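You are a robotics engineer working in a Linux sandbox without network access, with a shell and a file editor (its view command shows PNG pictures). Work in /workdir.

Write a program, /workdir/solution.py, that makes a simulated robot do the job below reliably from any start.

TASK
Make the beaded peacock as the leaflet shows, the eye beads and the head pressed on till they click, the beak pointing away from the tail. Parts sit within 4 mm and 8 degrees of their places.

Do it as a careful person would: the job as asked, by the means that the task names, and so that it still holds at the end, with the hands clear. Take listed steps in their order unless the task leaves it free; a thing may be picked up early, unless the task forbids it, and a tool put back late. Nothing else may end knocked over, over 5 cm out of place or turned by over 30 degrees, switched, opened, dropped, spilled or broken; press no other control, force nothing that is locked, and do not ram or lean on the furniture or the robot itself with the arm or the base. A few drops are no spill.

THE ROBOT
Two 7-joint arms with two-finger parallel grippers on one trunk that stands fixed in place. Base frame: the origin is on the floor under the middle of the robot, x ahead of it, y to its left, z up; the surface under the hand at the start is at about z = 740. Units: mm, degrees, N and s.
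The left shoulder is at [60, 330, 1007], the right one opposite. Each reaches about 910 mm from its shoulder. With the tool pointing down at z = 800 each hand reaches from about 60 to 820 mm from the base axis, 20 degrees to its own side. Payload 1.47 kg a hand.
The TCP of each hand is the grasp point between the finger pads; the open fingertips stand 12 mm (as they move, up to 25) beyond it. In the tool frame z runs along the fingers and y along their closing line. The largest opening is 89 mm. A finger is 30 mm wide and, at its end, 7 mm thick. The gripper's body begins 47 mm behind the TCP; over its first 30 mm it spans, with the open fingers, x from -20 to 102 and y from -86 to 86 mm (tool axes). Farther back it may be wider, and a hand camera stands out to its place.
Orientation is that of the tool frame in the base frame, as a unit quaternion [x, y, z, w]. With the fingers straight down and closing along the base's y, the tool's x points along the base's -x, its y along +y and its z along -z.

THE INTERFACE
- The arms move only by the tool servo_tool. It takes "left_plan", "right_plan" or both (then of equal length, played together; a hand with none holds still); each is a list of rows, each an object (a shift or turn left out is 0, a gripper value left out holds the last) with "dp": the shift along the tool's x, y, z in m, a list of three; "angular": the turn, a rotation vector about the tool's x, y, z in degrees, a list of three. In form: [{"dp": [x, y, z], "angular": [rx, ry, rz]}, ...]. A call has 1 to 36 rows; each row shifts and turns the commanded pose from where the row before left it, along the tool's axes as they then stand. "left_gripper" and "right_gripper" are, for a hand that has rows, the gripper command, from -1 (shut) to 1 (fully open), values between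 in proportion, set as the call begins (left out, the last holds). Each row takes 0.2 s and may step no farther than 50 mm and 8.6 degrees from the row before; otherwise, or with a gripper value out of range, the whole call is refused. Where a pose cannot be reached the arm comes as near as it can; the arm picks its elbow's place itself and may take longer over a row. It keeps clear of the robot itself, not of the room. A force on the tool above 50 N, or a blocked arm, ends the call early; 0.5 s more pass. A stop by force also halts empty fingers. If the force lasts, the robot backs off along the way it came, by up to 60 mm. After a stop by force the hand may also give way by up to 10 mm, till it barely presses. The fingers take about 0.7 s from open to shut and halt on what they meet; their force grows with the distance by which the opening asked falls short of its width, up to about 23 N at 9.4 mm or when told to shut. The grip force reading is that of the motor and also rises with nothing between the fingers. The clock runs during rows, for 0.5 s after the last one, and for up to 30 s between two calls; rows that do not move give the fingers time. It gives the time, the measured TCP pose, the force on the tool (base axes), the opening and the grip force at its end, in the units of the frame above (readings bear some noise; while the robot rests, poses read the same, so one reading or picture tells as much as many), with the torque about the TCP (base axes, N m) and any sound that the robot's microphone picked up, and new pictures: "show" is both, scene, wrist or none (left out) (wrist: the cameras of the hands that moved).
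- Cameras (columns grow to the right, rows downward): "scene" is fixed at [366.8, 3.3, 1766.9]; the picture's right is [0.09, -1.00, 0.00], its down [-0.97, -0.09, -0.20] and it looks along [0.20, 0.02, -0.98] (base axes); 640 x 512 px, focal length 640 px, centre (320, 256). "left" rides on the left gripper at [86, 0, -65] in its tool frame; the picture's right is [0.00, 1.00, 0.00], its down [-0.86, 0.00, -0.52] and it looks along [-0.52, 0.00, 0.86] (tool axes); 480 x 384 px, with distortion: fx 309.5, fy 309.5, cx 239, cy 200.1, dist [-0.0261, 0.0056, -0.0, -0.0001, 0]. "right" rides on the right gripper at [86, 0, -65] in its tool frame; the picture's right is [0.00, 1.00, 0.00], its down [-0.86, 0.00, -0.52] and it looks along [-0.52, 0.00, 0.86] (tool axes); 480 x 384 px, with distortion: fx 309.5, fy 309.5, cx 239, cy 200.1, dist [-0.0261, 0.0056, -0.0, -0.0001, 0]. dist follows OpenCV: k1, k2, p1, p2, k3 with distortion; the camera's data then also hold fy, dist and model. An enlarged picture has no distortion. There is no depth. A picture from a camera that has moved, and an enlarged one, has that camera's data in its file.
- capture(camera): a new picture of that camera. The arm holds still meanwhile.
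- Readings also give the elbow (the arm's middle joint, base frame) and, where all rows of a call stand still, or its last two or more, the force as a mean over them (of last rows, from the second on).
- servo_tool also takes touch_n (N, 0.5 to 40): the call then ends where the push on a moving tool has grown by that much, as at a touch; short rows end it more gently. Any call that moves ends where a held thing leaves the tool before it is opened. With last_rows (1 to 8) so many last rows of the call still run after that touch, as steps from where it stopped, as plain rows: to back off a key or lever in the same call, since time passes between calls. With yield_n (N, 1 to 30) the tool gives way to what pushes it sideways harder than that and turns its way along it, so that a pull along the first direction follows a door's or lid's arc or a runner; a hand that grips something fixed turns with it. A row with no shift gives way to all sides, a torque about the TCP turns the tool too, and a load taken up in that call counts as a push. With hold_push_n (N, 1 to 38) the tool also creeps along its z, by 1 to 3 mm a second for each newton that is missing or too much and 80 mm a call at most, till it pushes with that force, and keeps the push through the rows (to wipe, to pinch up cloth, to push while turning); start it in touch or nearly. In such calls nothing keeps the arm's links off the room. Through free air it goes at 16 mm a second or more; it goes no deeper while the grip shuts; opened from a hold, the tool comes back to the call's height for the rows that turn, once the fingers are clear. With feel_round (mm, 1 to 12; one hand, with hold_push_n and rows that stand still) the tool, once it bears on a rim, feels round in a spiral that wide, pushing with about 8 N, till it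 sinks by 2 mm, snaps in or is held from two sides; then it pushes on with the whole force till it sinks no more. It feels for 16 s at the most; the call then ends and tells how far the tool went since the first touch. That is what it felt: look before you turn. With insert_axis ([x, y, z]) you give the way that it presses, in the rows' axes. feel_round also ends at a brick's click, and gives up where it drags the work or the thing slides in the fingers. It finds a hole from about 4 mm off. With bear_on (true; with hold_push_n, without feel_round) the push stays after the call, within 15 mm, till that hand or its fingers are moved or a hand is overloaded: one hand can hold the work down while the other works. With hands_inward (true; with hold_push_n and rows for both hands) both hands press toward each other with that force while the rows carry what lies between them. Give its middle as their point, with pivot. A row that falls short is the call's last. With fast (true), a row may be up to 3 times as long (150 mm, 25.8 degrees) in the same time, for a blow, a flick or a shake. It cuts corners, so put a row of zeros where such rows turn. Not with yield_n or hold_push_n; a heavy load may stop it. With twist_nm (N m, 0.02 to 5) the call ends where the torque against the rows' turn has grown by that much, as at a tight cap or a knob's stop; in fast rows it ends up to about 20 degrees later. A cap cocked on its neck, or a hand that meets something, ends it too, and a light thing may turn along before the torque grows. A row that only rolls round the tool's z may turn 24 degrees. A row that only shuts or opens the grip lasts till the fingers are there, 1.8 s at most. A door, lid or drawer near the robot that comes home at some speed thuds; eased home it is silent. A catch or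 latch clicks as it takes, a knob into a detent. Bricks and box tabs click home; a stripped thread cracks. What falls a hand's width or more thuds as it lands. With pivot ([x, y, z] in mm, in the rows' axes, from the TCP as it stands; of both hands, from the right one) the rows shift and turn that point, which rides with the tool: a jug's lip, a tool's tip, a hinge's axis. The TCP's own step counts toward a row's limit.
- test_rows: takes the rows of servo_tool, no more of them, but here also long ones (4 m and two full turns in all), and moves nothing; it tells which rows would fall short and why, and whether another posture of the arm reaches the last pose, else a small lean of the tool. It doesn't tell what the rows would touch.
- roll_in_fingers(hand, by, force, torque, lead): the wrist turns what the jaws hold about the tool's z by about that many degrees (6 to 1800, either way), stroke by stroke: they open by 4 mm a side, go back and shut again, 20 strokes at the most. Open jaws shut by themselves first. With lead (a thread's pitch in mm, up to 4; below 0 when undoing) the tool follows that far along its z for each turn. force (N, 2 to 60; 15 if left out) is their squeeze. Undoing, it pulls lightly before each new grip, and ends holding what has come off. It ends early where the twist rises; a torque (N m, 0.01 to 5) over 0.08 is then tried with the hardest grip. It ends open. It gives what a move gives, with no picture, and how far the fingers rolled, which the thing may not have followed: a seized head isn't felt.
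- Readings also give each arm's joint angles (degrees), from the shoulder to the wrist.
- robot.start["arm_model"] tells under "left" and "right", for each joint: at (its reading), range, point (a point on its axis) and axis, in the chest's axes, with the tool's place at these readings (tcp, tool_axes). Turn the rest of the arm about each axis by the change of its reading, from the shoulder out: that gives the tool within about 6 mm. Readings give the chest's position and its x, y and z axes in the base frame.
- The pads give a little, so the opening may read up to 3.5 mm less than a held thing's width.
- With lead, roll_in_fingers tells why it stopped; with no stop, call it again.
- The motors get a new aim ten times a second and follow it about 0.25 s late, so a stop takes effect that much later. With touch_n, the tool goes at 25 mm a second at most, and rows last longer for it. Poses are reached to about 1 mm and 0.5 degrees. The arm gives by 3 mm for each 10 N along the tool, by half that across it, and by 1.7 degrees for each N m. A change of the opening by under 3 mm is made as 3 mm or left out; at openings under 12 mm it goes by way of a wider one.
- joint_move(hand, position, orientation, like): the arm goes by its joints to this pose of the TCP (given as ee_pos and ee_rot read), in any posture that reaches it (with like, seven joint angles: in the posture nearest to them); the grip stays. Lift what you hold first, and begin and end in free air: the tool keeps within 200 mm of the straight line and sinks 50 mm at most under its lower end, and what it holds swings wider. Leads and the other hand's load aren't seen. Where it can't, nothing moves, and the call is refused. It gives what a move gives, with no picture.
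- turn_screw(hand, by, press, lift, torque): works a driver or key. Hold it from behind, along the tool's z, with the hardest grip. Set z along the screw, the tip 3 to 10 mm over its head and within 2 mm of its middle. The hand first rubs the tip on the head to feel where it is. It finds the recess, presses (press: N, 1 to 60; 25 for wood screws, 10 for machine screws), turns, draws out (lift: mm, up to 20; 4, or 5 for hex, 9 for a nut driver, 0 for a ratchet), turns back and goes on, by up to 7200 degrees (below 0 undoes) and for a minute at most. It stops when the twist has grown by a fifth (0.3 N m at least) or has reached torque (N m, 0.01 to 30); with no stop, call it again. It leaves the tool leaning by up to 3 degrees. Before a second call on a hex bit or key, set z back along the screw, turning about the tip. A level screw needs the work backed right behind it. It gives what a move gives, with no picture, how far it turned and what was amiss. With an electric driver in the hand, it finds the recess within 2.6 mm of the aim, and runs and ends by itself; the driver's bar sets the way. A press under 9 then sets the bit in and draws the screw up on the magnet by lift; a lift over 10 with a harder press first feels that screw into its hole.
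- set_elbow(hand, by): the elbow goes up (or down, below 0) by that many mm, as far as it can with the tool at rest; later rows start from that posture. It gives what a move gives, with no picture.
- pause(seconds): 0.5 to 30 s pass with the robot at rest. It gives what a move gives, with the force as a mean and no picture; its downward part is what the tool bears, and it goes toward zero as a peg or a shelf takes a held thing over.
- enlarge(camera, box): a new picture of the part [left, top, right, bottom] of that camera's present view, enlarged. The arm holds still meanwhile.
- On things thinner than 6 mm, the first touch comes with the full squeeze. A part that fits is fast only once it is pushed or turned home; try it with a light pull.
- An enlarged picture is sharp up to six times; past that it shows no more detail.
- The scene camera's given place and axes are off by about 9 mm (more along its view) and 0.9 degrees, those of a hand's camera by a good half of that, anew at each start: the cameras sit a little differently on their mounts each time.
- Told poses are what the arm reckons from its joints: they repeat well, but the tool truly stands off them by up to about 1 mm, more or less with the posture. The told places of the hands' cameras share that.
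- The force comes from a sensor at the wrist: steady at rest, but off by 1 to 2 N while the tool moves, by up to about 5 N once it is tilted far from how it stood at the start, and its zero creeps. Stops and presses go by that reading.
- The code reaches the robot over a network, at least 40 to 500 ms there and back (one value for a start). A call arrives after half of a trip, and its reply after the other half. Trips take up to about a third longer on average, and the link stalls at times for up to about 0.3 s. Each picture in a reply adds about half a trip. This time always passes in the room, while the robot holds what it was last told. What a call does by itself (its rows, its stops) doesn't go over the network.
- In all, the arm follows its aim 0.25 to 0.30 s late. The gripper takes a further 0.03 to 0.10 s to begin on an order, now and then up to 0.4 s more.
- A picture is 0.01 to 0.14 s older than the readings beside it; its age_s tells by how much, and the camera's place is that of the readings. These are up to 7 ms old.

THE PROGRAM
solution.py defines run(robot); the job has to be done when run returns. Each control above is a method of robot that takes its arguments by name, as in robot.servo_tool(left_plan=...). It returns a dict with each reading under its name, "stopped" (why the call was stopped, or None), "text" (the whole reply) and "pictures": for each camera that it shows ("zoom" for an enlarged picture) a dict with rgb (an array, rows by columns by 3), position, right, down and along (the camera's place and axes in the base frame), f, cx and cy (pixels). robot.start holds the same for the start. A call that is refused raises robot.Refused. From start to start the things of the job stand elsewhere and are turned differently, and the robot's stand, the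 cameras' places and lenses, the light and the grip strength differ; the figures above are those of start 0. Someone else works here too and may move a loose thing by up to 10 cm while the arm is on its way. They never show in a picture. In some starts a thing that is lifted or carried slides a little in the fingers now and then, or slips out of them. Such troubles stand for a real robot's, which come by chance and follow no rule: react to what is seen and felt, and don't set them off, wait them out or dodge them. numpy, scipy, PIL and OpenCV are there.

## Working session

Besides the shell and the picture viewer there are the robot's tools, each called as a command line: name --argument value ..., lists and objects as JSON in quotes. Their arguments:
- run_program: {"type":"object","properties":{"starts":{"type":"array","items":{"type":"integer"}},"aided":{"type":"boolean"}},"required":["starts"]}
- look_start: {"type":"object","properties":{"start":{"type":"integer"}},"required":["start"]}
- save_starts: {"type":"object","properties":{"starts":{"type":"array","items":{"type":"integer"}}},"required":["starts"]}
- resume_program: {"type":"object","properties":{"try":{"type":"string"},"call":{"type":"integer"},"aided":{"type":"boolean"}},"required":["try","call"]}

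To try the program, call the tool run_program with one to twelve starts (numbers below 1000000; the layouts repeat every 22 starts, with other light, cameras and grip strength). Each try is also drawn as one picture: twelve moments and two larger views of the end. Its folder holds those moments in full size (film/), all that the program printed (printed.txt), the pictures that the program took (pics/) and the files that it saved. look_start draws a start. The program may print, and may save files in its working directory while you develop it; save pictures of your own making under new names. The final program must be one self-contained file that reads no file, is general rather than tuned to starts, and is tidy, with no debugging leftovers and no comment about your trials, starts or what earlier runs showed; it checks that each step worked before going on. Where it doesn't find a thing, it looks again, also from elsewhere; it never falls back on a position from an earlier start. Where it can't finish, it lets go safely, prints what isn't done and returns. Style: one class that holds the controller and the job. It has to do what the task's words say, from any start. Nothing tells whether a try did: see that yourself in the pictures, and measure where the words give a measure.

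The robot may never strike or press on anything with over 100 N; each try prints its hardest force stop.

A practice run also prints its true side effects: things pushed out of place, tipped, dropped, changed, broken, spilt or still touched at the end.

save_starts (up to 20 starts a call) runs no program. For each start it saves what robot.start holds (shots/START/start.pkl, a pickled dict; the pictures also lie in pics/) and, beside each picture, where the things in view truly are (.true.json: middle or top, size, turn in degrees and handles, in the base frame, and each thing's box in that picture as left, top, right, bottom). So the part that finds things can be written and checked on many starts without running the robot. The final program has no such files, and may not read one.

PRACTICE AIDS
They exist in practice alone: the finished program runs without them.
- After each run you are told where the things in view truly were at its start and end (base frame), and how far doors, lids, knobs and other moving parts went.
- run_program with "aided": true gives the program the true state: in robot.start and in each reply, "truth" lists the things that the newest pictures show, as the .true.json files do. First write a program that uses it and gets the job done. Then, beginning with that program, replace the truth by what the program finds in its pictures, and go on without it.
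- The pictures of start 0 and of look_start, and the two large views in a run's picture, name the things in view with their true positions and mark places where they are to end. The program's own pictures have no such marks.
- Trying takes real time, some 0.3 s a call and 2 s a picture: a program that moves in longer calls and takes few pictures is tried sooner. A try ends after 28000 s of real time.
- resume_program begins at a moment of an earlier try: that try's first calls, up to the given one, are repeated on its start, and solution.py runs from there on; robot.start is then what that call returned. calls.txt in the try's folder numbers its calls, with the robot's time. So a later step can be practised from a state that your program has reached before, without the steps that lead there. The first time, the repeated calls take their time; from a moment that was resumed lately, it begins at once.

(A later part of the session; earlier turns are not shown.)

```bash
cd /workdir && cat src/a_base.py src/a_sight.py src/b_init.py
```

```text
"""Assembles the beaded peacock. Units are mm, degrees and N, in the robot's base frame."""
from collections import Counter
from types import SimpleNamespace as Record

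import cv2
import numpy as np
from scipy.spatial.transform import Rotation

X, Y, Z = np.eye(3)
HANDS = ("left", "right")
OTHER = {"left": "right", "right": "left"}
TABLE = 740.0

# A part's z runs from its foot, the end that goes on first, to its top. The head's x is its beak.
# Profiles are (height, radius) pairs, each of one convex piece.
SILK = [(-17.3, 5.7), (-12, 7.7), (-7, 8.8), (-2, 9.25), (2, 9.25), (7, 8.8), (12, 7.7), (17.3, 5.7)]
PROFILES = {
    "quill": [[(-24, 5), (-23, 5.8), (-0.5, 5.8), (0.5, 5)], [(0.5, 2), (48, 2), (50, 1)],
              [(-50, 1), (-48, 2), (-24, 2)]],
    "navy": [SILK],
    "teal": [SILK],
    "eye": [[(-20.5, 7), (-14, 11.6), (-9, 13.2), (-4, 13.6), (0, 13.4), (4, 12.7), (9, 11.2), (14, 8.3),
             (17.5, 6), (20.2, 2)]],
    "body": [[(-21.3, 6), (-19, 10.9), (-16, 13.8), (-12, 16.3), (-7, 18.2), (-2.5, 18.9), (2.5, 18.9),
              (7, 18.2), (12, 16.3), (16, 13.8), (19, 10.9), (21.3, 6)]],
    "head": [[(-25, 8.7), (9, 6.4)]],
}
HEAD_BALL = ((1.9, 0, 15.6), 9.25)
HEAD_BEAK = ((10.9, 0, 14.8), 3.4, (22.8, 0, 12.6))
HEAD_CREST = ((-0.1, 0, 34.75), (-5.8, 0, 32.8), (-10.5, 0, 28.9))
# A lying head rests on its crest or on its beak; these are the beak's angles from straight up.
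HEAD_ROLLS = (-116.0, -59.0, 59.0, 116.0)
# An eye bead bears four eyes on green. Their rings are (colour, height of the middle, half height, half angle).
EYE_RINGS = (("gold", -0.4, 13.1, 42.8), ("teal", -2.3, 9.6, 32.1), ("blue", -4.45, 5.8, 19.7))
COLOUR = {"quill": "plume", "navy": "blue", "teal": "teal", "eye": "plume", "body": "blue", "head": "head",
          "plinth": "gold"}
PIECE_COLOURS = {"quill": ["plume", "gold", "gold"], "navy": ["blue"], "teal": ["teal"], "eye": ["vivid"],
                 "body": ["blue"], "head": ["blue", "blue", "gold", "teal", "teal", "teal"]}
SEED_KINDS = {"green": ("eye", "quill"), "teal": ("teal",), "blue": ("navy", "body", "head")}
NEEDED = {"quill": 5, "navy": 3, "teal": 2, "eye": 5, "body": 1, "head": 1}
FOOT = {kind: min(h for piece in pieces for h, _ in piece) for kind, pieces in PROFILES.items()}
# Where the fingers may close: heights on the part's axis, and depths behind the fingertips.
GRIP_HEIGHTS = {"quill": (26, -12), "navy": (0,), "teal": (0,), "eye": (-3,), "body": (0,), "head": (-8, -4, 0, -15)}
GRIP_DEPTHS = {"quill": (12, 6, 3), "navy": (12, 6.5, 4), "teal": (12, 6.5, 4), "eye": (15, 9, 5),
               "body": (16, 11, 7), "head": (14, 6, 3.5)}
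ROLL_STEP = 15
# How to close on a part: which of those depths, how far off the pads' middle, the room to spare, and the cost.
GRIP_STYLES = ((0, 0, 10, 0.0), (1, 0, 10, 0.4), (1, 8, 10, 0.7), (1, -8, 10, 0.7), (1, 0, 5, 1.0),
               (1, 8, 5, 1.4), (1, -8, 5, 1.4), (2, 0, 5, 2.5), (2, 10, 5, 3.0), (2, -10, 5, 3.0))

# The plinth's frame lies on the table under its middle, with y from the post toward the tail.
SLAB = np.array([85.0, 58.0, 24.5])
HUB, HUB_RADIUS, HUB_HALF = np.array([0.0, 26.0, 37.0]), 40.0, 9.0
HOLE_ANGLES = (-44, -22, 0, 22, 44)
POST, POST_TOP, POST_SEAT = np.array([0.0, -24.0, 0.0]), 89.5, 35.0
# For each kind: how far its seat lies from the hub's centre, its quill's middle or the post's foot on the table,
# how far it slides once it has entered, and the hardest push that it gets but for a click.
SEATS = {"quill": (68.6, 21.4, 12), "navy": (18.3, 49, 8), "teal": (18.3, 49, 8), "eye": (57, 13.5, 8),
         "body": (56.4, 54.5, 8), "head": (103, 11.5, 8)}
CLICKING, CLICK_PUSH = ("eye", "head"), 42
SHOULDER = 23.5
# A feather is a quill with the beads that it has so far; this is how far each lies along it.
FEATHERS = ("quill navy", "quill teal", "quill navy eye", "quill teal eye")
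ALONG = {"quill": 0.0, **{kind: SEATS[kind][0] for kind in ("navy", "teal", "eye")}}
# The leaflet's steps as (kind, hole in the hub); None stands for the post.
STEPS = ([("quill", slot) for slot in (0, 4, 1, 3, 2)] + [("navy", slot) for slot in (0, 4, 2)]
         + [("teal", slot) for slot in (1, 3)] + [("eye", slot) for slot in (0, 4, 1, 3, 2)]
         + [("body", None), ("head", None)])

# The boards: half their size, where their pegs stand, and the blocks on them.
BOARD_HEIGHT = 9.0
BOARDS = {
    "quill board": Record(half=np.array([83.0, 108.0]), pegs=[(-40, 42.5 * i) for i in range(-2, 3)],
                          blocks=[(np.array([39.0, -100, 0]), np.array([65.0, 100, 27]))], side=(60, 560)),
    "bead board": Record(half=np.array([83.0, 93.0]), blocks=[], side=(-500, 0),
                         pegs=[(51, 60), (51, 0), (51, -60), (-2, 60), (-2, 0), (-54.5, 30)]),
}
LEAFLET_HALF, LEAFLET_LEAN = 207.0, 30.0
# The table stands in a corner of the room: where that lies from between the boards, and the nearest that it can be.
CORNER, NEAREST_CORNER = np.array([410.0, -685.0, 0]), np.array([940.0, -520.0, TABLE])
TABLE_TOP = np.array([300.0, -720.0, TABLE - 1]), np.array([1100.0, 620.0, TABLE + 1])

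PATIENCE = 15
GRIP_TRIES = 3
TALLEST = 112.0
LIFT = 50.0
HOVER = 12.0
COMB = 28.0
OPEN_AIR = 24.0
HAND_BALLS = np.array([[0, 0, -5, 60], [0, -40, -65, 60], [0, 40, -65, 60], [0, 0, -130, 70], [80, 0, -90, 45]], float)

CAMERA_PLACE = np.array([86.0, 0.0, -65.0])
CAMERA_AXES = np.array([[0, -0.8557, -0.5174], [1, 0, 0], [0, -0.5174, 0.8557]])


def unit(v):
    v = np.asarray(v, float)
    return v / np.maximum(np.linalg.norm(v, axis=-1, keepdims=True), 1e-9)


def length(v):
    return np.linalg.norm(v, axis=-1)


def turn(axis, degrees=1.0):
    """The rotation by `degrees` times the length of `axis`; both may be stacks."""
    vector = np.asarray(axis, float) * np.radians(degrees)[..., None]
    return Rotation.from_rotvec(vector.reshape(-1, 3)).as_matrix().reshape(vector.shape + (3,))


def turn_vector(R):
    """The rotation vectors of rotation matrices, in degrees."""
    return np.degrees(Rotation.from_matrix(R.reshape(-1, 3, 3)).as_rotvec()).reshape(R.shape[:-1])


def angle(a, b):
    return np.degrees(np.arccos(np.clip((unit(a) * unit(b)).sum(-1), -1, 1)))


def angle_about(axis, a, b):
    """The signed angle from a to b, seen along a unit axis."""
    return np.degrees(np.arctan2((np.cross(a, b) * axis).sum(-1),
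                                 (a * b).sum(-1) - (a * axis).sum(-1) * (b * axis).sum(-1)))


def frame(z, x=X):
    """Axes with the given z, and with x as near to the given one as it can be."""
    z = unit(z)
    x = np.asarray(x, float) + [1e-5, 2e-5, 3e-5]
    x = unit(x - z * (x * z).sum(-1, keepdims=True))
    return np.stack(np.broadcast_arrays(x, np.cross(z, x), z), -1)


def apply(R, v):
    return (R @ np.asarray(v, float)[..., None])[..., 0]


def ring(centre, axis, radius, count=32):
    t = np.linspace(0, 2 * np.pi, count, endpoint=False)
    return np.asarray(centre, float) + radius * np.c_[np.cos(t), np.sin(t)] @ frame(axis)[:, :2].T


def lathe(profile, count=32):
    return np.vstack([ring(h * Z, Z, r, count) for h, r in profile])


def ball(centre, radius, count=24):
    t = np.linspace(0, np.pi, count // 2 + 1)
    return centre + lathe(zip(radius * np.cos(t), radius * np.sin(t)), count)


def string(start, end, radius, step=4.0):
    """A row of balls (x, y, z, radius) from start to end."""
    points = np.linspace(start, end, int(length(np.subtract(end, start)) / step) + 2)
    return np.c_[points, np.full(len(points), radius)]


def filling(kind):
    """Balls that fill a part, in its own frame."""
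    if kind in FEATHERS:
        return np.vstack([filling(name) + [0, 0, ALONG[name], 0] for name in kind.split()])
    if kind == "quill":
        return np.vstack([string(-48 * Z, 48 * Z, 2, 3), string(-20 * Z, -4 * Z, 6, 3)])
    heights, radii = np.array(PROFILES[kind][0], float).T
    fine = np.linspace(heights[0], heights[-1], 80)
    at = np.arange(heights[0] + 3, heights[-1] - 2, 3.0)
    inner = np.hypot(at[:, None] - fine, np.interp(fine, heights, radii)).min(1)
    ends = np.minimum(at - heights[0], heights[-1] - at) + 1.5
    balls = [np.c_[np.outer(at, Z), np.minimum(inner, ends)]]
    if kind == "head":
        balls += [np.r_[HEAD_BALL], string(HEAD_BEAK[0], HEAD_BEAK[2], 2.2, 3)]
        balls += [string(HEAD_BALL[0], tip, 2) for tip in HEAD_CREST]
    return np.vstack(balls)


FILLING = {kind: filling(kind) for kind in [*PROFILES, *FEATHERS]}
FILLING["plinth body"] = FILLING["body"] + np.r_[POST + SEATS["body"][0] * Z, 0]
PLINTH_BALLS = np.vstack(
    [np.r_[HUB + turn(Y, float(a)) @ Z * radius + y * Y, 5.2] for radius, step in ((35, 8), (26, 16), (16, 26))
     for a in range(-104, 105, step) for y in (-4.2, 4.2)]
    + [string(POST + 25 * Z, POST + (POST_TOP - 2) * Z, 2, 3), np.r_[POST + 27 * Z, 8]])


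def placed(balls, p, R):
    return np.concatenate([p[..., None, :] + balls[:, :3] @ np.swapaxes(R, -1, -2),
                           np.broadcast_to(balls[:, 3:], p.shape[:-1] + (len(balls), 1))], -1)


def fingertip(opening):
    """How far the fingertips stand beyond the TCP."""
    return 25.5 - 13 * (opening / 89) ** 3


def hand_boxes(opening):
    """The gripper as boxes in the tool frame, mirrored in y; indexed by box, low or high, and axis."""
    t, w = fingertip(opening), opening / 2
    boxes = [
        [(-15.5, w, t - 40), (15.5, w + 7, t)],
        [(-9, w + 6, t - 46), (9, w + 13.5, t - 9)],
        [(-15, w + 2, -47), (15, w + 21, t - 39)],
        [(-8, w + 15, -60), (8, w + 37, t - 51)],
        [(-9, 40, -92), (9, 55 + 0.78 * w, -34 - 0.54 * w)],
        [(-29, -54, -85), (29, 54, -44)],
        [(-40, -52, -185), (40, 52, -85)],
        [(-59, -20, -123), (-30, 20, -79)],
        [(70, -16, -102), (113, 16, -61)],
        [(30, -9, -128), (80, 9, -88)],
    ]
    return np.float32(boxes)


def box_gap(points, low, high):
    """The signed distance of points from a box."""
    x, y, z = (np.maximum(low[i] - points[..., i], points[..., i] - high[i]) for i in range(3))
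    outside = np.sqrt(np.maximum(x, 0) ** 2 + np.maximum(y, 0) ** 2 + np.maximum(z, 0) ** 2)
    return outside + np.minimum(np.maximum(np.maximum(x, y), z), 0)


def corners(low, high):
    return np.array([[x, y, z] for x in (low[0], high[0]) for y in (low[1], high[1]) for z in (low[2], high[2])])


def hand_gap(points, opening):
    """The signed distance of points, given in the tool frame, from the gripper."""
    mirrored = np.concatenate([points[..., :1], abs(points[..., 1:2]), points[..., 2:]], -1)
    return np.min([box_gap(mirrored, low, high) for low, high in hand_boxes(opening)], 0)


def pieces_of(kind):
    """The convex pieces of a part, as clouds of surface points."""
    pieces = [lathe(profile, 16 if kind == "quill" else 32) for profile in PROFILES[kind]]
    if kind == "head":
        root, radius, tip = HEAD_BEAK
        along = np.subtract(tip, root)
        pieces += [ball(*HEAD_BALL), np.vstack([ring(root, along, radius, 12), ring(tip, along, 0.4, 12)])]
        pieces += [ball(centre, 2.0, 12) for centre in HEAD_CREST]
    return pieces


def resting_height(kind, R):
    """The height of a part's middle when it rests on the table, turned by R."""
    return TABLE - (np.vstack(pieces_of(kind)) @ R[2]).min()


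def skin_of(kind):
    """Points all over a part."""
    clouds = pieces_of(kind)
    for profile in PROFILES[kind]:
        heights = np.linspace(profile[0][0], profile[-1][0], 50)
        clouds.append(lathe(zip(heights, np.interp(heights, *np.transpose(profile))), 24))
    return np.vstack(clouds)


def grasp_table(kind):
    """All ways to hold a part: the tool's pose (p, R) in the part's frame, the width and a cost.

    Grasps of one family differ only by a turn about the axis of a round part."""
    skin, rolls, rows = skin_of(kind), np.arange(0, 360, ROLL_STEP), []
    for height in GRIP_HEIGHTS[kind]:
        for rank, aside, spare, price in GRIP_STYLES:
            depth = GRIP_DEPTHS[kind][rank]
            for slant in range(-120, 121, 15):
                for group in (rolls[:, None] if kind == "head" else [rolls]):
                    R = turn(Z, group) @ turn(Y, 180.0 + slant)
                    x, y, z = ((skin - height * Z) @ R[0] + aside * X).T
                    pad = (abs(x) < 15.5) & (z < depth) & (z > depth - 40)
                    width = np.ptp(y[pad])
                    behind = (abs(x) < 16) & (z <= depth - 40)
                    if (abs(y[pad].max() + y[pad].min()) > 1 or (kind == "quill" and height > 0 and width > 5)
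                            or (abs(y[behind]) > width / 2 + 2).any() or (z < depth - 66).any()):
                        continue
                    p = height * Z - R @ (aside, 0, fingertip(width) - depth)
                    cost = price + 0.6 * (abs(slant) > 100) + 0.2 * (abs(slant) < 10) + 1.5 * (height < -10)
                    values = len(rows), height, width, max(round(width + spare), 13), cost
                    rows.append([p, R] + [np.full(len(p), value) for value in values])
    names = "p", "R", "family", "height", "width", "opening", "cost"
    return Record(**{name: np.concatenate(column) for name, column in zip(names, zip(*rows))})


# -------------------------------------------------------------------- pictures

def eye_skin(heights, angles):
    """Points on an eye bead, at these heights and these angles round it."""
    radii = np.interp(heights, *np.array(PROFILES["eye"][0]).T)
    return np.c_[radii * np.cos(np.radians(angles)), radii * np.sin(np.radians(angles)), heights]


def eye_pattern():
    """Points all over an eye bead, their normals, and for each of its rolls which colour each point has."""
    heights, angles = (grid.ravel() for grid in np.meshgrid(np.arange(-18, 19, 2.0), np.arange(0, 360, 7.5)))
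    rolls, points = np.arange(-45, 45, 7.5), eye_skin(heights, angles)
    around = (angles - rolls[:, None] + 45) % 90 - 45
    ring_index = sum(np.hypot((heights - middle) / half, around / spread) < 1 for _, middle, half, spread in EYE_RINGS)
    return Record(points=points, normals=unit(points * [1, 1, 0.4]), rolls=rolls,
                  colours=["green"] + [colour for colour, *_ in EYE_RINGS], has=np.eye(4)[ring_index])


def shape_of(kind):
    """What a camera sees of a thing: convex solids, and flat outlines that face one way."""
    def solid(points, colour):
        return Record(points=points, colour=colour, facing=None)

    def flat(points, colour, facing, within=80):
        return Record(points=points, colour=colour, facing=facing, within=within)

    if kind == "plinth":
        arc = np.vstack([HUB + HUB_RADIUS * turn(Y, np.linspace(-90, 90, 46)) @ Z,
                         [[side * HUB_RADIUS, HUB[1], SLAB[2]] for side in (-1, 1)]])
        return [solid(np.vstack([arc - HUB_HALF * Y, arc + HUB_HALF * Y]), "gold"),
                solid(POST + lathe([(POST_SEAT, 2), (POST_TOP - 2, 2), (POST_TOP, 1)], 16), "gold"),
                solid(POST + lathe([(SLAB[2], 12), (SLAB[2] + 2, 12)]), "gold"),
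< truncated lines 312-352 >
... 160, 5), 0.8 * band(hue, 150, 262, 8))
    maps["head"] = np.maximum(maps["blue"], np.maximum(maps["gold"], maps["teal"]))
    maps["vivid"] = strong * (band(warm, 32, 205, 5) + band(hue, 223, 262, 6))
    maps["no wood"], maps["dark"] = 1 - maps["wood"], 1.25 - 1.3 * np.sqrt(value)
    return {name: (255 * np.clip(m, 0, 1)).astype(np.uint8) for name, m in maps.items()}


def project(view, points):
    """The pixels of points in a view, and how many mm a pixel spans at each."""
    local = (points - view.eye) @ view.axes
    span = np.maximum(local[..., 2], 1) / view.f
    return local[..., :2] / span[..., None] + view.centre, span


def sight_line(view, pixels):
    return (pixels - view.centre) / view.f @ view.axes[:, :2].T + view.axes[:, 2]


def in_picture(view, pixels, margin=0):
    return ((pixels >= margin) & (pixels <= np.array(view.image.shape[1::-1]) - 1 - margin)).all(-1)


def sample(image, pixels):
    return cv2.remap(image, np.asarray(pixels, np.float32), None, cv2.INTER_LINEAR)


def paint(canvas, pixels, value):
    cv2.fillConvexPoly(canvas, cv2.convexHull((pixels * 8).astype(np.int32)), value, shift=3)


def silhouette(view, kind, p, R):
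    """The pixels of each solid of a thing."""
    return [project(view, p + piece.points @ R.T)[0] for piece in SHAPES[kind] if piece.facing is None]


def hand_blocks(p, R, opening):
    """A gripper as boxes (p, R, low corner, high corner), a little larger than life."""
    return [(p, R * [1, side, 1], low - 1.4, high + 1.4) for low, high in hand_boxes(opening) for side in (1, -1)]


def hidden(eye, points, world):
    """Which points lie behind a ball or a box of the world."""
    distance, ways = length(points - eye)[:, None], unit(points - eye)
    centres = world.balls[:, :3] - eye
    along = ways @ centres.T
    chord = np.maximum(world.balls[:, 3] - 0.6, 0) ** 2 - (centres ** 2).sum(1) + along ** 2
    behind = ((chord > 0) & (along > 0) & (along - np.sqrt(abs(chord)) < distance - 1.2)).any(1)
    p, R, low, high = (np.array(column, float) for column in zip(*world.boxes))
    origin = (eye - p)[:, None] @ R
    steps = (np.stack([low + 0.6, high - 0.6])[:, :, None] - origin) / (ways @ R + 1e-9)
    enter, leave = steps.min(0).max(2), steps.max(0).min(2)
    return behind | ((enter < leave) & (enter > 0) & (enter < distance.T)).any(0)


def outline(view, thing):
    """Points spread along the outline of a thing's pieces, their outward normals in the picture, and the pieces."""
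    found = [(np.zeros((0, 3)), np.zeros((0, 2)), np.zeros(0, int))]
    for index, piece in enumerate(SHAPES[thing.kind]):
        points = thing.p + piece.points @ thing.R.T
        if piece.facing is not None and angle(thing.R @ piece.facing, view.eye - points[0]) > piece.within:
            continue
        pixels, span = project(view, points)
        if span.min() * view.f < 20:
            continue
        hull = cv2.convexHull(pixels.astype(np.float32), returnPoints=False)[:, 0]
        hull = np.r_[hull, hull[0]]
        sides = np.diff(pixels[hull], axis=0)
        run = np.r_[0, np.cumsum(length(sides))]
        step = max(2.5, 1.2 / span.mean(), run[-1] / 160)
        at = np.arange(step / 2, run[-1], step)
        side = np.searchsorted(run, at) - 1
        spread = np.column_stack([np.interp(at, run, column) for column in points[hull].T])
        found.append((spread, unit(sides[side])[:, ::-1] * [1, -1], np.full(len(at), index)))
    return [np.concatenate(column) for column in zip(*found)]


def find_edges(view, pixels, normals, colours, reach):
    """Along each normal, the offset in pixels of the edge that has its colour inside, and that edge's strength.

    The points first vote for a common shift, so that stray edges do not draw them apart."""
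    offsets = np.arange(-np.ceil(reach) - 3, np.ceil(reach) + 3.1, 0.5)
    line = pixels[:, None] + offsets[:, None] * normals[:, None]
    profile = sample(view.image, line)
    share = np.zeros(line.shape[:2])
    for name in set(colours):
        share[colours == name] = sample(view.maps[name], line[colours == name]) / 255
    contrast = length(profile[:, 6:-2] - profile[:, 2:-6])
    polarity = np.clip(1.6 * (share[:, :-8] - share[:, 8:]), 0, 1)
    strength = contrast / (contrast + 0.08) * polarity * in_picture(view, line[:, 4:-4], 3)
    offsets = offsets[4:-4]
    shifts = np.stack(np.meshgrid(*[np.linspace(-reach, reach, 15)] * 2), -1).reshape(-1, 2)
    shifts = shifts[length(shifts) <= reach]
    rows = np.arange(len(pixels))
    votes = strength[rows, np.round((shifts @ normals.T - offsets[0]) * 2).astype(int)].sum(1)
    expected = normals @ shifts[np.argmax(votes * (1 - 0.25 * (length(shifts) / reach) ** 2))]
    before, here, after = contrast[:, :-2], contrast[:, 1:-1], contrast[:, 2:]
    strength = strength[:, 1:-1] * (here >= before) * (here > after)
    near = np.exp(-0.5 * ((offsets[1:-1] - expected[:, None]) / max(reach / 3, 1.5)) ** 2)
    best = rows, np.argmax(strength * near, 1)
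    fine = 0.25 * (before[best] - after[best]) / np.minimum(before[best] - 2 * here[best] + after[best], -1e-6)
    return offsets[1:-1][best[1]] + np.clip(fine, -0.3, 0.3), strength[best] * (near[best] > 0.05)


def match_pattern(views, p, R):
    """For a stack of poses of an eye bead: how much of its skin shows its pattern at the best roll, what share
    that is of the skin that shows any of its colours, and that roll."""
    points = p[:, None] + PATTERN.points @ R.transpose(0, 2, 1)
    normals, seen, skin = PATTERN.normals @ R.transpose(0, 2, 1), np.zeros(points.shape[:2] + (4,)), 1e-6
    for view in views:
        pixels, span = project(view, points)
        weight = np.maximum((unit(view.eye - points) * normals).sum(-1) - 0.3, 0) / span * in_picture(view, pixels)
        if weight.any():
            seen += np.dstack([sample(view.maps[name], pixels) for name in PATTERN.colours]) * weight[..., None] / 255
            skin = skin + weight.sum(1)
    matched = np.tensordot(seen, PATTERN.has, ((1, 2), (1, 2)))
    return matched.max(1) / skin, (matched.max(1) + 4) / (seen.sum((1, 2)) + 5), PATTERN.rolls[matched.argmax(1)]


def search_pattern(views, p):
    """The pose near p at which the views show the most of an eye bead's pattern."""
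    heights = np.linspace(-1, 1, 120)
    turns = frame(apply(turn(Z, 137.5 * np.arange(120)), np.c_[np.sqrt(1 - heights ** 2), 0 * heights, heights]))
    places, steps = np.tile(p, (120, 1)), np.vstack([np.zeros(3), np.eye(3), -np.eye(3)])
    for count, step in ((24, 3.0), (16, 3.0), (8, 2.0), (4, 1.5)):
        best = np.argsort(-match_pattern(views, places, turns)[0])[:count]
        places, turns = places[best, None] + step * steps, np.repeat(turns[best], len(steps), 0)
        best = match_pattern(views, places.reshape(-1, 3), turns)[0].reshape(count, -1).argmax(1)
        places, turns = places[np.arange(count), best], turns[::len(steps)]
    best = match_pattern(views, places, turns)[0].argmax()
    return places[best], turns[best]


def rest_turns(kind):
    """The ways in which a thing can stand or lie."""
    def spun(R, step, span=360):
        return turn(Z, np.arange(0, span, step, dtype=float)) @ R

    if kind == "plinth":
        return spun(np.eye(3), 8)
    if kind == "head":
        return np.vstack([spun(np.eye(3), 30)] + [spun(frame(X, Z) @ turn(Z, roll), 15) for roll in HEAD_ROLLS])
    lying = spun(frame(X, Z), 7.5 if kind == "quill" else 15, 360 if kind in ("quill", "eye") else 180)
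    return np.vstack([np.eye(3)[None], lying])


def floor_under(points, boxes, margin=0.0):
    """The height above the table of what a thing at each point would rest on."""
    heights = [np.where(box_gap((points - p) @ R * [1, 1, 0], low * [1, 1, 0] - 99 * Z, high + 99 * Z) < margin, high[2], 0)
               for p, R, low, high in boxes if R[2, 2] > 0.99 and high[2] < 50]
    return np.max(heights + [0 * points[..., 0]], 0)


def match(views, kind, eye, way, boxes=()):
    """The resting pose near a line of sight whose silhouettes cover the most of a thing's colour and the least
    of any other: (area gained, share of the silhouette that it makes, p, R). Explained pixels count for nothing."""
    turns, cloud = rest_turns(kind), np.vstack([piece.points for piece in SHAPES[kind] if piece.facing is None])
    if kind == "plinth":
        cell, reach, rests, levels = 2.5, 28, np.zeros(len(turns)), np.zeros(1)
    else:
        cell, reach = 1.4, {"quill": 16, "head": 20}.get(kind, 10)
        rests, levels = -(cloud @ turns[:, 2].T).min(0), np.array([0, BOARD_HEIGHT, SLAB[2]])
    size = int(length(cloud).max() / cell) + 2
    centres = eye + way * ((TABLE + rests[:, None] + levels)[..., None] - eye[2]) / way[2]
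    grid = np.stack(np.meshgrid(*[cell * np.arange(-reach, reach + 1)] * 2, [0]), -1).reshape(-1, 3)
    gain, seen = np.zeros(centres.shape[:2] + (len(grid),), np.float32), []
    half, middle = size + reach + 10, centres[:, 0].mean(0)
    for view in views:
        pixel, span = project(view, middle)
        span /= cell
        if not in_picture(view, pixel, -size / span / 2):
            continue
        window = pixel + np.stack(np.meshgrid(*[np.arange(-half, half + 1)] * 2), -1) / span
        free = sample(view.free, window) / np.float32(255)
        evidence = free * (sample(view.maps[COLOUR[kind]], window) / np.float32(127.5) - 1)
        spots = np.float32((project(view, centres)[0] - pixel) * span + half)
        around = np.float32((project(view, middle + grid)[0] - pixel) * span)
        stamps = np.zeros((len(turns), 2 * size + 1, 2 * size + 1), np.uint8)
        for i, R in enumerate(turns):
            origin, scale = project(view, centres[i, 0])
            for pixels in silhouette(view, kind, centres[i, 0], R):
                paint(stamps[i], (pixels - origin) * scale / cell + size, 1)
            response = cv2.filter2D(evidence, -1, stamps[i].astype(np.float32), borderType=cv2.BORDER_CONSTANT)
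            gain[i] += sample(response, spots[i][:, None] + around)
        seen.append((free, stamps, spots, around))
    best = gain.argmax(2)
    places, gain = centres + grid[best], gain.max(2)
    low, high = (floor_under(places, boxes, margin) for margin in (-4, 16))
    if kind == "quill":
        low, high = np.minimum(low, BOARD_HEIGHT), np.minimum(high, SLAB[2])
        high[0] = np.minimum(high[0], BOARD_HEIGHT)
    gain -= abs(gain) * np.where((levels < low) | (levels > high), 0.6, 0.06 * (levels != floor_under(places, boxes)))
    i, level = np.unravel_index(gain.argmax(), gain.shape)
    area = sum(sample(free, (spots[i, level] + around[best[i, level]] + np.argwhere(stamps[i])[:, ::-1] - size)[None]).sum()
               for free, stamps, spots, around in seen)
    return gain.max(), gain.max() / max(area, 1), places[i, level], turns[i]


def deepest_spot(views, colour):
    """The middle of the thickest unexplained patch of a colour: (radius in mm, view, pixel)."""
    spots = []
    for view in views:
        mask = cv2.morphologyEx(view.maps[colour], cv2.MORPH_CLOSE, np.ones((5, 5), np.uint8))
        depth = cv2.distanceTransform(((mask > 110) & (view.seeds > 0)).astype(np.uint8), cv2.DIST_L2, 5)
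        _, radius, _, pixel = cv2.minMaxLoc(depth)
        pixel = np.array(pixel, float)
        spots.append((radius * (TABLE + 20 - view.eye[2]) / sight_line(view, pixel)[2] / view.f, view, pixel))
    return max(spots, key=lambda spot: spot[0])


def chart(views, colour, height):
    """A grid on a level plane, and by how much each of its points has more of a colour than most."""
    xs, ys = np.arange(300, 1000, 2.0), np.arange(-700, 760, 2.0)
    plane = np.stack(np.meshgrid(xs, ys, [TABLE + height]), -1)[:, :, 0]
    total, count = np.zeros((2, len(ys), len(xs)), np.float32)
    for view in views:
        pixels = project(view, plane)[0]
        clear = sample(view.clear, pixels) / 255
        total += clear * sample(view.maps[colour], pixels)
        count += clear
    mosaic = total / np.maximum(count, 0.5)
    return plane, (mosaic - np.median(mosaic[count > 0.5])) * (count > 0.5)


def find_flat(views, colour, height, strokes, x_range, y_range):
    """The pose, roughly square to the robot, at which weighted strokes cover the most of a colour on a level plane."""
    plane, mosaic = chart(views, colour, height)
    allowed = (plane[..., :2] > (x_range[0], y_range[0])).all(-1) & (plane[..., :2] < (x_range[1], y_range[1])).all(-1)
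    options = []
    for R in turn(Z, np.arange(-20, 21, 2.0)):
        stamp = np.zeros((241, 241), np.float32)
        for start, end, width, weight in strokes:
            ends = [tuple(np.round(((R[:2, :2] @ point) / 2 + 120) * 8).astype(int)) for point in (start, end)]
            cv2.line(stamp, *ends, weight, width // 2, shift=3)
        response = np.where(allowed, cv2.filter2D(mosaic, -1, stamp, borderType=cv2.BORDER_CONSTANT), -np.inf)
        best = np.unravel_index(response.argmax(), response.shape)
        options.append((response[best], plane[best] - height * Z, R))
    return max(options, key=lambda option: option[0])[1:]


class Peacock:
    """The controller and the job."""

    class Setback(Exception):
        """A step did not work out and has to be tried afresh."""

    def __init__(self, robot):
        self.robot, self.now = robot, robot.start
        self.arms = {hand: self.read_arm(hand) for hand in HANDS}
        for hand, y in zip(HANDS, (420, -360)):
            p, R = np.array([430.0, y, 1030]), frame(X - 2 * Z, X)
            self.arms[hand].home = Record(p=p, R=R, q=self.inverse(hand, p[None], R[None])[0][0])
        self.aim = {hand: self.pose(hand) for hand in HANDS}
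        self.mounts = {hand: (CAMERA_PLACE, CAMERA_AXES) for hand in HANDS}
        self.held = {hand: None for hand in HANDS}
        self.grasps = {kind: grasp_table(kind) for kind in PROFILES}
        self.greys, self.heard, self.clicked, self.bad_poses = {}, "", set(), []
        self.calibrated, self.up_to_date, self.headroom = False, False, TALLEST
        self.parts, self.boards, self.plinth, self.leaflet = [], [], None, None
        self.corner, self.cloth = NEAREST_CORNER, np.zeros((0, 4))

    def read_arm(self, hand):
        """The arm's geometry in the base frame, with joint ranges that leave some room."""
        model = self.now["arm_model"][hand]
        origin, chest = np.array(self.now["chest position"]), np.array(self.now["chest axes"])
        low, high = np.array(model["range"]).T
        tool = np.array(model["tool_axes"]) @ chest
        return Record(at=np.array(model["at"]), points=origin + np.array(model["point"]) @ chest,
                      axes=unit(np.array(model["axis"]) @ chest), tcp=origin + np.array(model["tcp"]) @ chest,
                      tool=frame(tool[2], tool[0]),
                      low=np.maximum(low + 4, [-120, -100, -150, 38, -155, -80, -180]),
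                      high=np.minimum(high - 4, [120, 110, 150, 170, 155, 120, 180]))
```

```bash
cd /workdir && sed -n 30,80p src/a_sight.py; cat src/c_arm.py src/d_plan.py
```

```text
        arc = np.vstack([HUB + HUB_RADIUS * turn(Y, np.linspace(-90, 90, 46)) @ Z,
                         [[side * HUB_RADIUS, HUB[1], SLAB[2]] for side in (-1, 1)]])
        return [solid(np.vstack([arc - HUB_HALF * Y, arc + HUB_HALF * Y]), "gold"),
                solid(POST + lathe([(POST_SEAT, 2), (POST_TOP - 2, 2), (POST_TOP, 1)], 16), "gold"),
                solid(POST + lathe([(SLAB[2], 12), (SLAB[2] + 2, 12)]), "gold"),
                flat(corners(-SLAB, SLAB)[1::2], "pale", Z)]
    if kind == "plinth body":
        bead = shape_of("body")[0]
        return shape_of("plinth") + [solid(bead.points + POST + SEATS["body"][0] * Z, bead.colour)]
    if kind in FEATHERS:
        return [solid(piece.points + ALONG[name] * Z, piece.colour) for name in kind.split()
                for piece in shape_of(name) if piece.facing is None]
    if kind in BOARDS:
        half = np.r_[BOARDS[kind].half - 3, BOARD_HEIGHT]
        return [flat(corners(-half, half)[1::2], "no wood", Z)]
    shape = [solid(points, colour) for points, colour in zip(pieces_of(kind), PIECE_COLOURS[kind])]
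    if kind != "quill":
        ways = [-Z] if kind in ("eye", "head") else [-Z, Z]
        shape += [flat(ring(way * (-FOOT[kind] - 0.5), Z, 2.9, 16), "dark", way, 55) for way in ways]
    if kind == "eye":
        colour, middle, half, spread = EYE_RINGS[-1]
        across, along, _ = ring(np.zeros(3), Z, 1, 16).T
        spot = eye_skin(middle + half * along, spread * across)
        shape += [flat(spot @ R.T, colour, R[:, 0], 62) for R in turn(Z, np.arange(0, 360, 90.0))]
    return shape


SHAPES = {kind: shape_of(kind) for kind in [*FILLING, *BOARDS, "plinth"]}
PATTERN = eye_pattern()


def colour_maps(image):
    """How much each pixel has of each colour, from 0 to 255, in a picture where the table is (1, 1, 1)."""
    hue, _, value = cv2.split(cv2.cvtColor(image, cv2.COLOR_RGB2HSV))
    vivid = (value - image.min(2)) / (value + 0.12)

    def band(x, low, high, soft):
        return np.clip(np.minimum(x - low, high - x) / soft + 0.5, 0, 1)

    strong = band(vivid, 0.23, 9, 0.16)
    warm = hue + 60 * np.maximum(vivid - 0.48, 0)
    maps = {"gold": strong * band(warm, 32, 75, 5), "green": strong * band(hue, 65, 160, 8),
            "teal": strong * band(hue, 160, 200, 8), "blue": strong * band(hue, 223, 262, 6),
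            "cloth": strong * band(hue, 200, 223, 6),
            "wood": band(warm, 4, 31, 5) * band(vivid, 0.14, 9, 0.12), "pale": image.min(2) * 1.2 - 0.8}
    maps["plume"] = strong * np.maximum(band(warm, 32, 160, 5), 0.8 * band(hue, 150, 262, 8))
    maps["head"] = np.maximum(maps["blue"], np.maximum(maps["gold"], maps["teal"]))
    maps["vivid"] = strong * (band(warm, 32, 205, 5) + band(hue, 223, 262, 6))
    maps["no wood"], maps["dark"] = 1 - maps["wood"], 1.25 - 1.3 * np.sqrt(value)
    return {name: (255 * np.clip(m, 0, 1)).astype(np.uint8) for name, m in maps.items()}


    # ---------------------------------------------------------------- kinematics

    def forward(self, hand, q):
        """Tool poses, and the joints' points and axes, at a stack of joint angles."""
        model = self.arms[hand]
        R, p = np.tile(np.eye(3), (len(q), 1, 1)), np.zeros((len(q), 3))
        points, axes = [], []
        for point, axis, step in zip(model.points, model.axes, np.radians(q - model.at).T):
            points.append(p + R @ point)
            axes.append(R @ axis)
            K = np.cross(np.eye(3), axis)
            R = R @ (np.eye(3) + np.sin(step)[:, None, None] * K + (1 - np.cos(step))[:, None, None] * (K @ K))
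            p = points[-1] - R @ point
        return p + R @ model.tcp, R @ model.tool, np.stack(points, 1), np.stack(axes, 1)

    def inverse(self, hand, p, R, seed=None):
        """Joint angles for a stack of poses, elbow up unless seeded, and the strain of each (inf: no reach)."""
        if seed is not None:
            return self.converge(hand, p, R, np.array(np.broadcast_to(seed, (len(p), 7)), float), 0)
        guesses = self.first_guesses(hand, p, R)
        q, strain = self.converge(hand, np.tile(p, (3, 1)), np.tile(R, (3, 1, 1)), guesses, 1)
        best = strain.reshape(3, -1).argmin(0) * len(p) + np.arange(len(p))
        return q[best], strain[best]

    def converge(self, hand, p, R, q, easing):
        """Damped least squares from q; `easing` lets the spare joint drift toward an upright elbow."""
        model = self.arms[hand]
        pull = easing * np.array([0, 0, 0.3, 0, 0.08, 0, 0.03])
        for step in range(30 if easing else 12):
            at, axes_now, points, axes = self.forward(hand, q)
            error = np.c_[(p - at) / 200, np.radians(turn_vector(R @ axes_now.transpose(0, 2, 1)))]
            J = np.concatenate([np.cross(axes, at[:, None] - points) / 200, axes], 2)
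            drift = -np.radians(q) * pull * (step < 22)
            damped = J.transpose(0, 2, 1) @ J + 0.002 * np.eye(6)
            change = drift + (J @ np.linalg.solve(damped, (error - (drift[:, None] @ J)[:, 0])[..., None]))[..., 0]
            q = q + np.degrees(change / np.maximum(1, abs(change).max(1, keepdims=True) / 0.5))
            q = np.clip(q, model.low, model.high)
        room = np.minimum(q - model.low, model.high - q)
        strain = (np.maximum(0, 1 - room / 20) ** 2).sum(1) * 2 + (q[:, 2] / 90) ** 2 + (q[:, 4] / 170) ** 2
        return q, np.where((length(error) < 0.004) & (points[:, 5, 2] > TABLE + 70), strain, np.inf)

    def first_guesses(self, hand, p, R):
        """Three stacks of joint angles near the poses: the wrist unrolled, and rolled either way."""
        model = self.arms[hand]
        out = p - 240 * R[:, :, 2] - model.points[0]
        far = np.clip(length(out) - 40, 220, 620)
        bend = np.degrees(np.arccos((far ** 2 - 298 ** 2 - 351 ** 2) / (2 * 298 * 351)))
        q = np.zeros((len(p), 7))
        q[:, 0] = np.degrees(np.arctan2(out[:, 1], out[:, 0])) * np.sign(model.axes[0, 2])
        q[:, 1] = angle(out, Z) - 0.55 * bend - 10
        q[:, 3] = bend + 23
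        axes = self.forward(hand, q)[3]
        roll = angle_about(axes[:, 4], axes[:, 5], np.cross(axes[:, 4], R[:, :, 2]))
        q, R = np.tile(q, (3, 1)), np.tile(R, (3, 1, 1))
        q[len(p):, 4] = np.r_[roll, roll - 180 * np.sign(roll)]
        for joint, column in ((5, 2), (6, 0)):
            _, now, _, axes = self.forward(hand, q)
            q[:, joint] = angle_about(axes[:, joint], now[:, :, column], R[:, :, column])
        return np.clip(q, model.low, model.high)

    def arm_balls(self, hand, q):
        """Balls round the upper arm, the forearm and the wrist."""
        p, R, points, _ = self.forward(hand, q)
        knuckle = p - 247 * R[:, :, 2]
        centres = [np.linspace(points[:, 0], points[:, 2], 4)[1:], np.linspace(points[:, 3], points[:, 5], 7),
                   [(points[:, 5] + knuckle) / 2, knuckle, p - 200 * R[:, :, 2]]]
        centres = np.concatenate(centres).transpose(1, 0, 2)
        return np.concatenate([centres, np.broadcast_to(np.r_[[62] * 10, 55, 52, 46][:, None], (len(q), 13, 1))], 2)

    # ---------------------------------------------------------------- obstacles

    def obstacles(self, without=()):
        """The room and everything on the table, as balls and as boxes (p, R, low corner, high corner)."""
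        balls = [placed(FILLING[part.kind], part.p, part.R) for part in self.parts
                 if part.state != "held" and not any(part is other for other in without)]
        blocks = []
        for board in self.boards:
            model = BOARDS[board.kind]
            plate = np.r_[-model.half, 0], np.r_[model.half, BOARD_HEIGHT]
            blocks += [(board.p, board.R, *block) for block in [plate] + model.blocks]
            balls.append(placed(np.array([(*peg, z, 2.5) for peg in model.pegs for z in (11, 15)]), board.p, board.R))
        if self.plinth:
            blocks.append((self.plinth.p, self.plinth.R, SLAB * [-1, -1, 0], SLAB))
            balls.append(placed(PLINTH_BALLS, self.plinth.p, self.plinth.R))
        for p, R, low, high in blocks:
            top = corners(low, high)[[1, 3, 7, 5, 1]]
            balls.append(placed(np.vstack([string(a, b, 0, 6) for a, b in zip(top, top[1:])]), p, R))
        far = np.full(3, 3e3)
        blocks += [(self.corner, np.eye(3), low, high)
                   for low, high in ((-far, far * (1 - Z)), (-far, far * (1 - Y)), (far * (X - 1), far))]
        if self.leaflet:
            blocks.append((self.leaflet.p, self.leaflet.R @ turn(Y, LEAFLET_LEAN),
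                           np.array([-6, -LEAFLET_HALF - 40, -20]), np.array([250, LEAFLET_HALF + 40, 340])))
        if self.headroom:
            blocks.append((TABLE * Z, np.eye(3), np.array([400.0, -520, 0]), np.array([1100.0, 560, self.headroom])))
        return Record(balls=np.vstack(balls + [self.cloth]), boxes=blocks)

    @staticmethod
    def ball_clearance(world, balls):
        """The least gap between each set of a stack of balls and the world."""
        centres, radii = balls[..., :3], balls[..., 3]
        gap = np.min([box_gap((centres - p) @ R, low, high) for p, R, low, high in world.boxes], 0)
        flat = centres.reshape(-1, 3)
        near = world.balls[box_gap(world.balls[:, :3], flat.min(0), flat.max(0)) < radii.max() + world.balls[:, 3] + 40]
        if len(near):
            squares = (flat ** 2).sum(1)[:, None] + (near[:, :3] ** 2).sum(1) - 2 * flat @ near[:, :3].T
            gap = np.minimum(gap, (np.sqrt(np.maximum(squares, 0)) - near[:, 3]).min(1).reshape(gap.shape))
        return (gap - radii).min(-1)

    @staticmethod
    def clearance(world, p, R, opening):
        """The least gap between the gripper and the world, at a stack of poses."""
        points = np.vstack([corners(low, high) for low, high in hand_boxes(opening)])
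        points = np.float32(p[:, None] + np.vstack([points, points * [1, -1, 1]]) @ R.transpose(0, 2, 1))
        gap = np.min([box_gap((points - np.float32(at)) @ np.float32(axes), *np.float32([low, high])).min(1)
                      for at, axes, low, high in world.boxes], 0)
        free = np.flatnonzero(gap > -5)
        balls = np.float32(world.balls[box_gap(world.balls[:, :3], p.min(0), p.max(0)) < 240 + world.balls[:, 3]])
        local = balls[:, :3] @ np.float32(R[free]) - np.float32(p[free, None] @ R[free])
        pose, index = np.nonzero(box_gap(local, np.float32([-60, -92, -185]), np.float32([115, 92, 26]))
                                 < balls[:, 3] + 30)
        np.minimum.at(gap, free[pose], hand_gap(local[pose, index], opening) - balls[index, 3])
        return np.minimum(gap, 30)

    def path_clearance(self, world, p, R, openings, shifts):
        """The least clearance over shifted copies of the poses; a blocked pose is not followed further."""
        gap = np.full(len(p), 30.0)
        for shift in shifts:
            for opening in set(openings[gap > 1]):
                free = (gap > 1) & (openings == opening)
                gap[free] = np.minimum(gap[free], self.clearance(world, (p + shift)[free], R[free], opening))
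        return gap

    # ---------------------------------------------------------------- planning

    def holding_costs(self, hand, world, grasps, p, R, way, among=True):
        """For each grasp, the cost of bringing a part along `way` to or from (p, R), and the joint angles
        at the far end of that way."""
        at, axes = p + grasps.p @ R.T, R @ grasps.R
        cost, angles = np.full(len(at), np.inf), np.zeros((len(at), 7))
        index = np.flatnonzero((axes[:, 2, 2] < 0.1) & among)
        gap = self.path_clearance(world, at[index], axes[index], grasps.opening[index],
                                  np.linspace(0 * way, way, int(length(way) / 18) + 2))
        index, gap = index[gap > 1], gap[gap > 1]
        gap = np.minimum(gap, self.path_clearance(world, at[index], axes[index], grasps.opening[index],
                                                  [-d * axes[index, :, 2] for d in (18, 40)]))
        index, gap = index[gap > 1], gap[gap > 1]
        if not len(index):
            return cost, angles
        _, first, alike = np.unique(axes[index].round(3).reshape(-1, 9) + 0.0, True, True, axis=0)
        seeds = self.inverse(hand, at[index[first]] + way, axes[index[first]])[0]
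        far, far_strain = self.inverse(hand, at[index] + way, axes[index], seeds[alike.ravel()])
        near, near_strain = self.inverse(hand, at[index], axes[index], far)
        parked = self.arms[OTHER[hand]].home
        parked = np.vstack([self.arm_balls(OTHER[hand], parked.q[None])[0], placed(HAND_BALLS, parked.p, parked.R)])
        world = Record(balls=np.vstack([world.balls, parked + [0, 0, 0, 30]]), boxes=world.boxes)
        arm_gap = np.minimum(*(self.ball_clearance(world, self.arm_balls(hand, q)) for q in (far, near)))
        cost[index] = (np.maximum(far_strain, near_strain) + 3 * np.maximum(0, 1 - (gap - 1) / 5) ** 2
                       + (30 - gap) / 40 + np.maximum(0, angle(axes[index, :, 2], -Z) / 30 - 2)
                       + np.where((arm_gap > 0) & (abs(far - near).max(1) < 50), 0, np.inf))
        for bad_hand, bad_p, bad_R in self.bad_poses:
            if bad_hand == hand:
                apart = length(turn_vector(axes[index] @ bad_R.T)) / 30 + length(at[index] - bad_p) / 60
                cost[index] += 4 * np.exp(-apart ** 2)
        angles[index] = far
        return cost, angles

    @staticmethod
    def lift_of(part):
        """The way that a part comes free: along its axis if it may be on a peg or a wire."""
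        return LIFT * (part.R[:, 2] if part.R[2, 2] > 0.6 else Z)

    @staticmethod
    def gripping_frame(part):
        """A part's frame, turned a little about its axis so that some of its grasps come from straight above."""
        roll = angle_about(part.R[:, 2], part.R[:, 0], Z) if part.R[2, 2] < 0.95 else 0
        return part.R @ turn(Z, (roll + ROLL_STEP / 2) % ROLL_STEP - ROLL_STEP / 2)

    def picking_costs(self, hand, part, among=True):
        grasps = self.grasps[part.kind]
        cost, angles = self.holding_costs(hand, self.obstacles(), grasps, part.p, self.gripping_frame(part),
                                          self.lift_of(part), among)
        return cost + grasps.cost, angles

    def placing_costs(self, hand, part, site, among=True):
        """For each grasp, the cost of the best way to put the part at the site with it."""
        grasps = self.grasps[part.kind]
        cost = self.holding_costs(hand, self.obstacles([part]), grasps, site.p, site.R, site.way, among)[0]
        best = np.full(grasps.family[-1] + 1, np.inf)
        np.minimum.at(best, grasps.family, cost)
        return best[grasps.family]

    def part_at(self, kind, slot, state="set"):
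        found = [part for part in self.parts if (part.kind, part.state) == (kind, state) and part.slot == slot]
        return found[0] if found else None

    def site(self, kind, slot):
        """Where a part belongs: its pose, the way that it comes from, and the mouth where it enters."""
        host, (seat, slide, limit) = self.plinth, SEATS[kind]
        if slot is None:
            base, axis = host.p + host.R @ POST, host.R[:, 2]
        elif kind == "quill":
            base, axis = host.p + host.R @ HUB, host.R @ turn(Y, float(HOLE_ANGLES[slot])) @ Z
        else:
            host = self.part_at("quill", slot)
            base, axis = host.p, host.R[:, 2]
        return Record(p=base + seat * axis, R=frame(axis, -self.plinth.R[:, 1]), axis=axis, way=(slide + HOVER) * axis,
                      mouth=base + (seat + slide + FOOT[kind]) * axis, slide=slide, limit=limit)

    def rest_sites(self, part):
        """Ways to set a part down on a free spot of the table that both hands reach, upright ones first.

        The head is stood up in a slanting grip, whose fingers may meet the table just before its foot does."""
        spots = np.array([(x, y, TABLE + 20) for x in range(380, 621, 20) for y in range(-260, 261, 20)], float)
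        world = self.obstacles([part])
        room = (length(spots[:, None, :2] - world.balls[:, :2]) - world.balls[:, 3]).min(1)
        room = np.where(floor_under(spots, world.boxes) > 0, 0, np.minimum(room, 90))
        x, y, _ = spots[np.argmax(room - length(spots - [450, 0, TABLE]) / 8)]
        roll = min(HEAD_ROLLS, key=lambda roll: abs(roll - angle_about(part.R[:, 2], Z, part.R[:, 0])))
        upright = turn(Z, np.arange(0, 360, 60.0))[:{"quill": 0, "head": 6}.get(part.kind, 1)]
        lying = turn(Z, np.arange(0, 360, 45.0)) @ frame(X, Z) @ turn(Z, roll)
        ways = [(R, 5 * (part.kind == "head")) for R in upright] + [(R, 0) for R in lying]
        return [Record(p=np.array([x, y, resting_height(part.kind, R) + gap]), R=R, way=30 * Z) for R, gap in ways]

    def plan(self, parts, slot):
        """The best way on toward a step: one of these parts, a hand, a grasp, and a place to rest the part
        if it needs a new grip. Gives None if there is no way."""
        kind, site = parts[0].kind, self.site(parts[0].kind, slot)
        pairs = sorted(((part, hand) for part in parts for hand in HANDS),
                       key=lambda pair: length(pair[0].p - self.arms[pair[1]].points[0]))
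        placing, picks, plans = {}, [], [Record(cost=np.inf)]

        def offer(pick, onward, rest=None):
            i = np.argmin(pick.costs + onward)
            plans.append(Record(cost=pick.costs[i] + onward[i], part=pick.part, hand=pick.hand, grasp=i,
                                q=pick.angles[i], rest=rest))
            plans.sort(key=lambda plan: plan.cost)

        for part, hand in pairs:
            if hand not in placing:
                placing[hand] = self.placing_costs(hand, part, site) + (kind in CLICKING) * self.grasps[kind].cost
            costs, angles = self.picking_costs(hand, part)
            picks.append(Record(part=part, hand=hand, costs=costs, angles=angles))
            offer(picks[-1], placing[hand])
            if plans[0].cost < 2.5:
                break
        easiest = min(picks, key=lambda pick: pick.costs.min() + (np.inf if pick.part.rests > 4 else 0))
        if plans[0].cost > easiest.costs.min() + 5 and easiest.part.rests <= 4 and easiest.part.state == "loose":
            rests = self.rest_sites(easiest.part)
            picks = [pick for pick in picks if pick.part is easiest.part]
            for rest, onward in zip(rests, self.regrip_costs(picks, rests, placing)):
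                for pick in picks:
                    offer(pick, onward[HANDS.index(pick.hand)], rest)
        return plans[0] if np.isfinite(plans[0].cost) else None

    def regrip_costs(self, picks, rests, placing):
        """By rest, hand and grasp: the cost of resting a part there and of bringing it on to its place,
        with further rests if need be. `placing` holds each hand's costs of going there at once."""
        part, grasps = picks[0].part, self.grasps[picks[0].part.kind]
        pose, taking = (part.p, part.R), []
        for rest in rests:
            part.p, part.R = rest.p, rest.R
            worth_trying = (grasps.cost < 0.5) | (rest.R[2, 2] < 0.5)
            taking.append([self.picking_costs(hand, part, worth_trying)[0] for hand in HANDS])
        part.p, part.R = pose
        possible = np.isfinite(taking).any((0, 1)) | np.isfinite([pick.costs for pick in picks]).any(0)
        possible = np.isin(grasps.family, grasps.family[possible])
        putting = np.array([[self.placing_costs(hand, part, rest, possible) for hand in HANDS] for rest in rests])
        onward = direct = np.array([placing[hand] for hand in HANDS])
        for _ in range(3):
            costs = putting + 3 + (np.array(taking) + onward).min((1, 2), keepdims=True)
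            onward = np.minimum(direct, costs.min(0))
        return costs

    def plan_combing(self, part):
        """A way to draw a hemmed-in part into the open between the open fingers, which stay above what hems
        it in. Gives None if there is no way."""
        others, world = self.obstacles([part]), self.obstacles()
        balls, plans = placed(FILLING[part.kind], part.p, part.R), []
        near = others.balls[length(others.balls[:, :3] - part.p) < 160]

        def room(by):
            gaps = length((balls[:, :3] + by)[:, None] - near[:, :3]) - balls[:, 3:] - near[:, 3]
            return np.min(gaps, initial=30)

        for flat in turn(Z, np.arange(0, 360, 15.0)) @ frame(-Z):
            across = (balls[:, :3] - part.p) @ flat[:, 1]
            low, high = (across - balls[:, 3]).min(), (across + balls[:, 3]).max()
            draws = [size * COMB * flat[:, 1] for size in (1, -1, 1.7, -1.7)]
            draws = [draw for draw in draws
                     if min(map(room, np.linspace(0 * draw, draw, 9)[1:])) > min(room(0), 2) - 0.5]
            opening = min(high - low, 2 * balls[:, 3].max() + 45) + 8
            for lean in (0.0, 30.0, -30.0, 55.0, -55.0) if draws else ():
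                R = flat @ turn(Y, lean)
                tip = R @ (15.5 * np.sign(R[2, 0].round(3)) * -X + fingertip(opening) * Z)
                spots = np.array([(low + high) / 2 * flat[:, 1] + along * flat[:, 0] + share * balls[:, 3].max() * Z - tip
                                  for along in (-14, -7, 0, 7, 14) for share in (-0.2, 0.2, 0.4, 0.6)])
                combs = Record(p=spots, R=np.tile(R, (len(spots), 1, 1)), opening=np.full(len(spots), opening))
                for draw in draws:
                    gap = self.path_clearance(others, part.p + spots, combs.R, combs.opening, np.linspace(0, draw, 6))
                    bite = np.array([self.clearance(Record(balls=balls, boxes=others.boxes[-1:]), part.p + spots + way, combs.R,
                                                    opening) for way in (0 * draw, 12 * unit(draw))])
                    good = (gap > 1) & (bite[0] > 1) & (bite[1] < -1)
                    if good.any():
                        price = (spots + tip)[:, 2] / 3 - room(draw) / 4 + length(draw) / 30 + abs(lean) / 20
                        plans.append(Record(combs=combs, costs=np.where(good, price, np.inf), draw=draw))
        best = Record(cost=np.inf)
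        for plan in sorted(plans, key=lambda plan: plan.costs.min()):
            for hand in HANDS if plan.costs.min() < best.cost - 1 else ():
                costs, angles = self.holding_costs(hand, world, plan.combs, part.p, np.eye(3), LIFT * Z)
                i = np.argmin(costs + plan.costs)
                if costs[i] + plan.costs[i] < best.cost:
                    best = Record(cost=costs[i] + plan.costs[i], part=part, hand=hand, p=part.p + plan.combs.p[i],
                                  R=plan.combs.R[i], q=angles[i], opening=plan.combs.opening[i], draw=plan.draw)
        return best if np.isfinite(best.cost) else None
```

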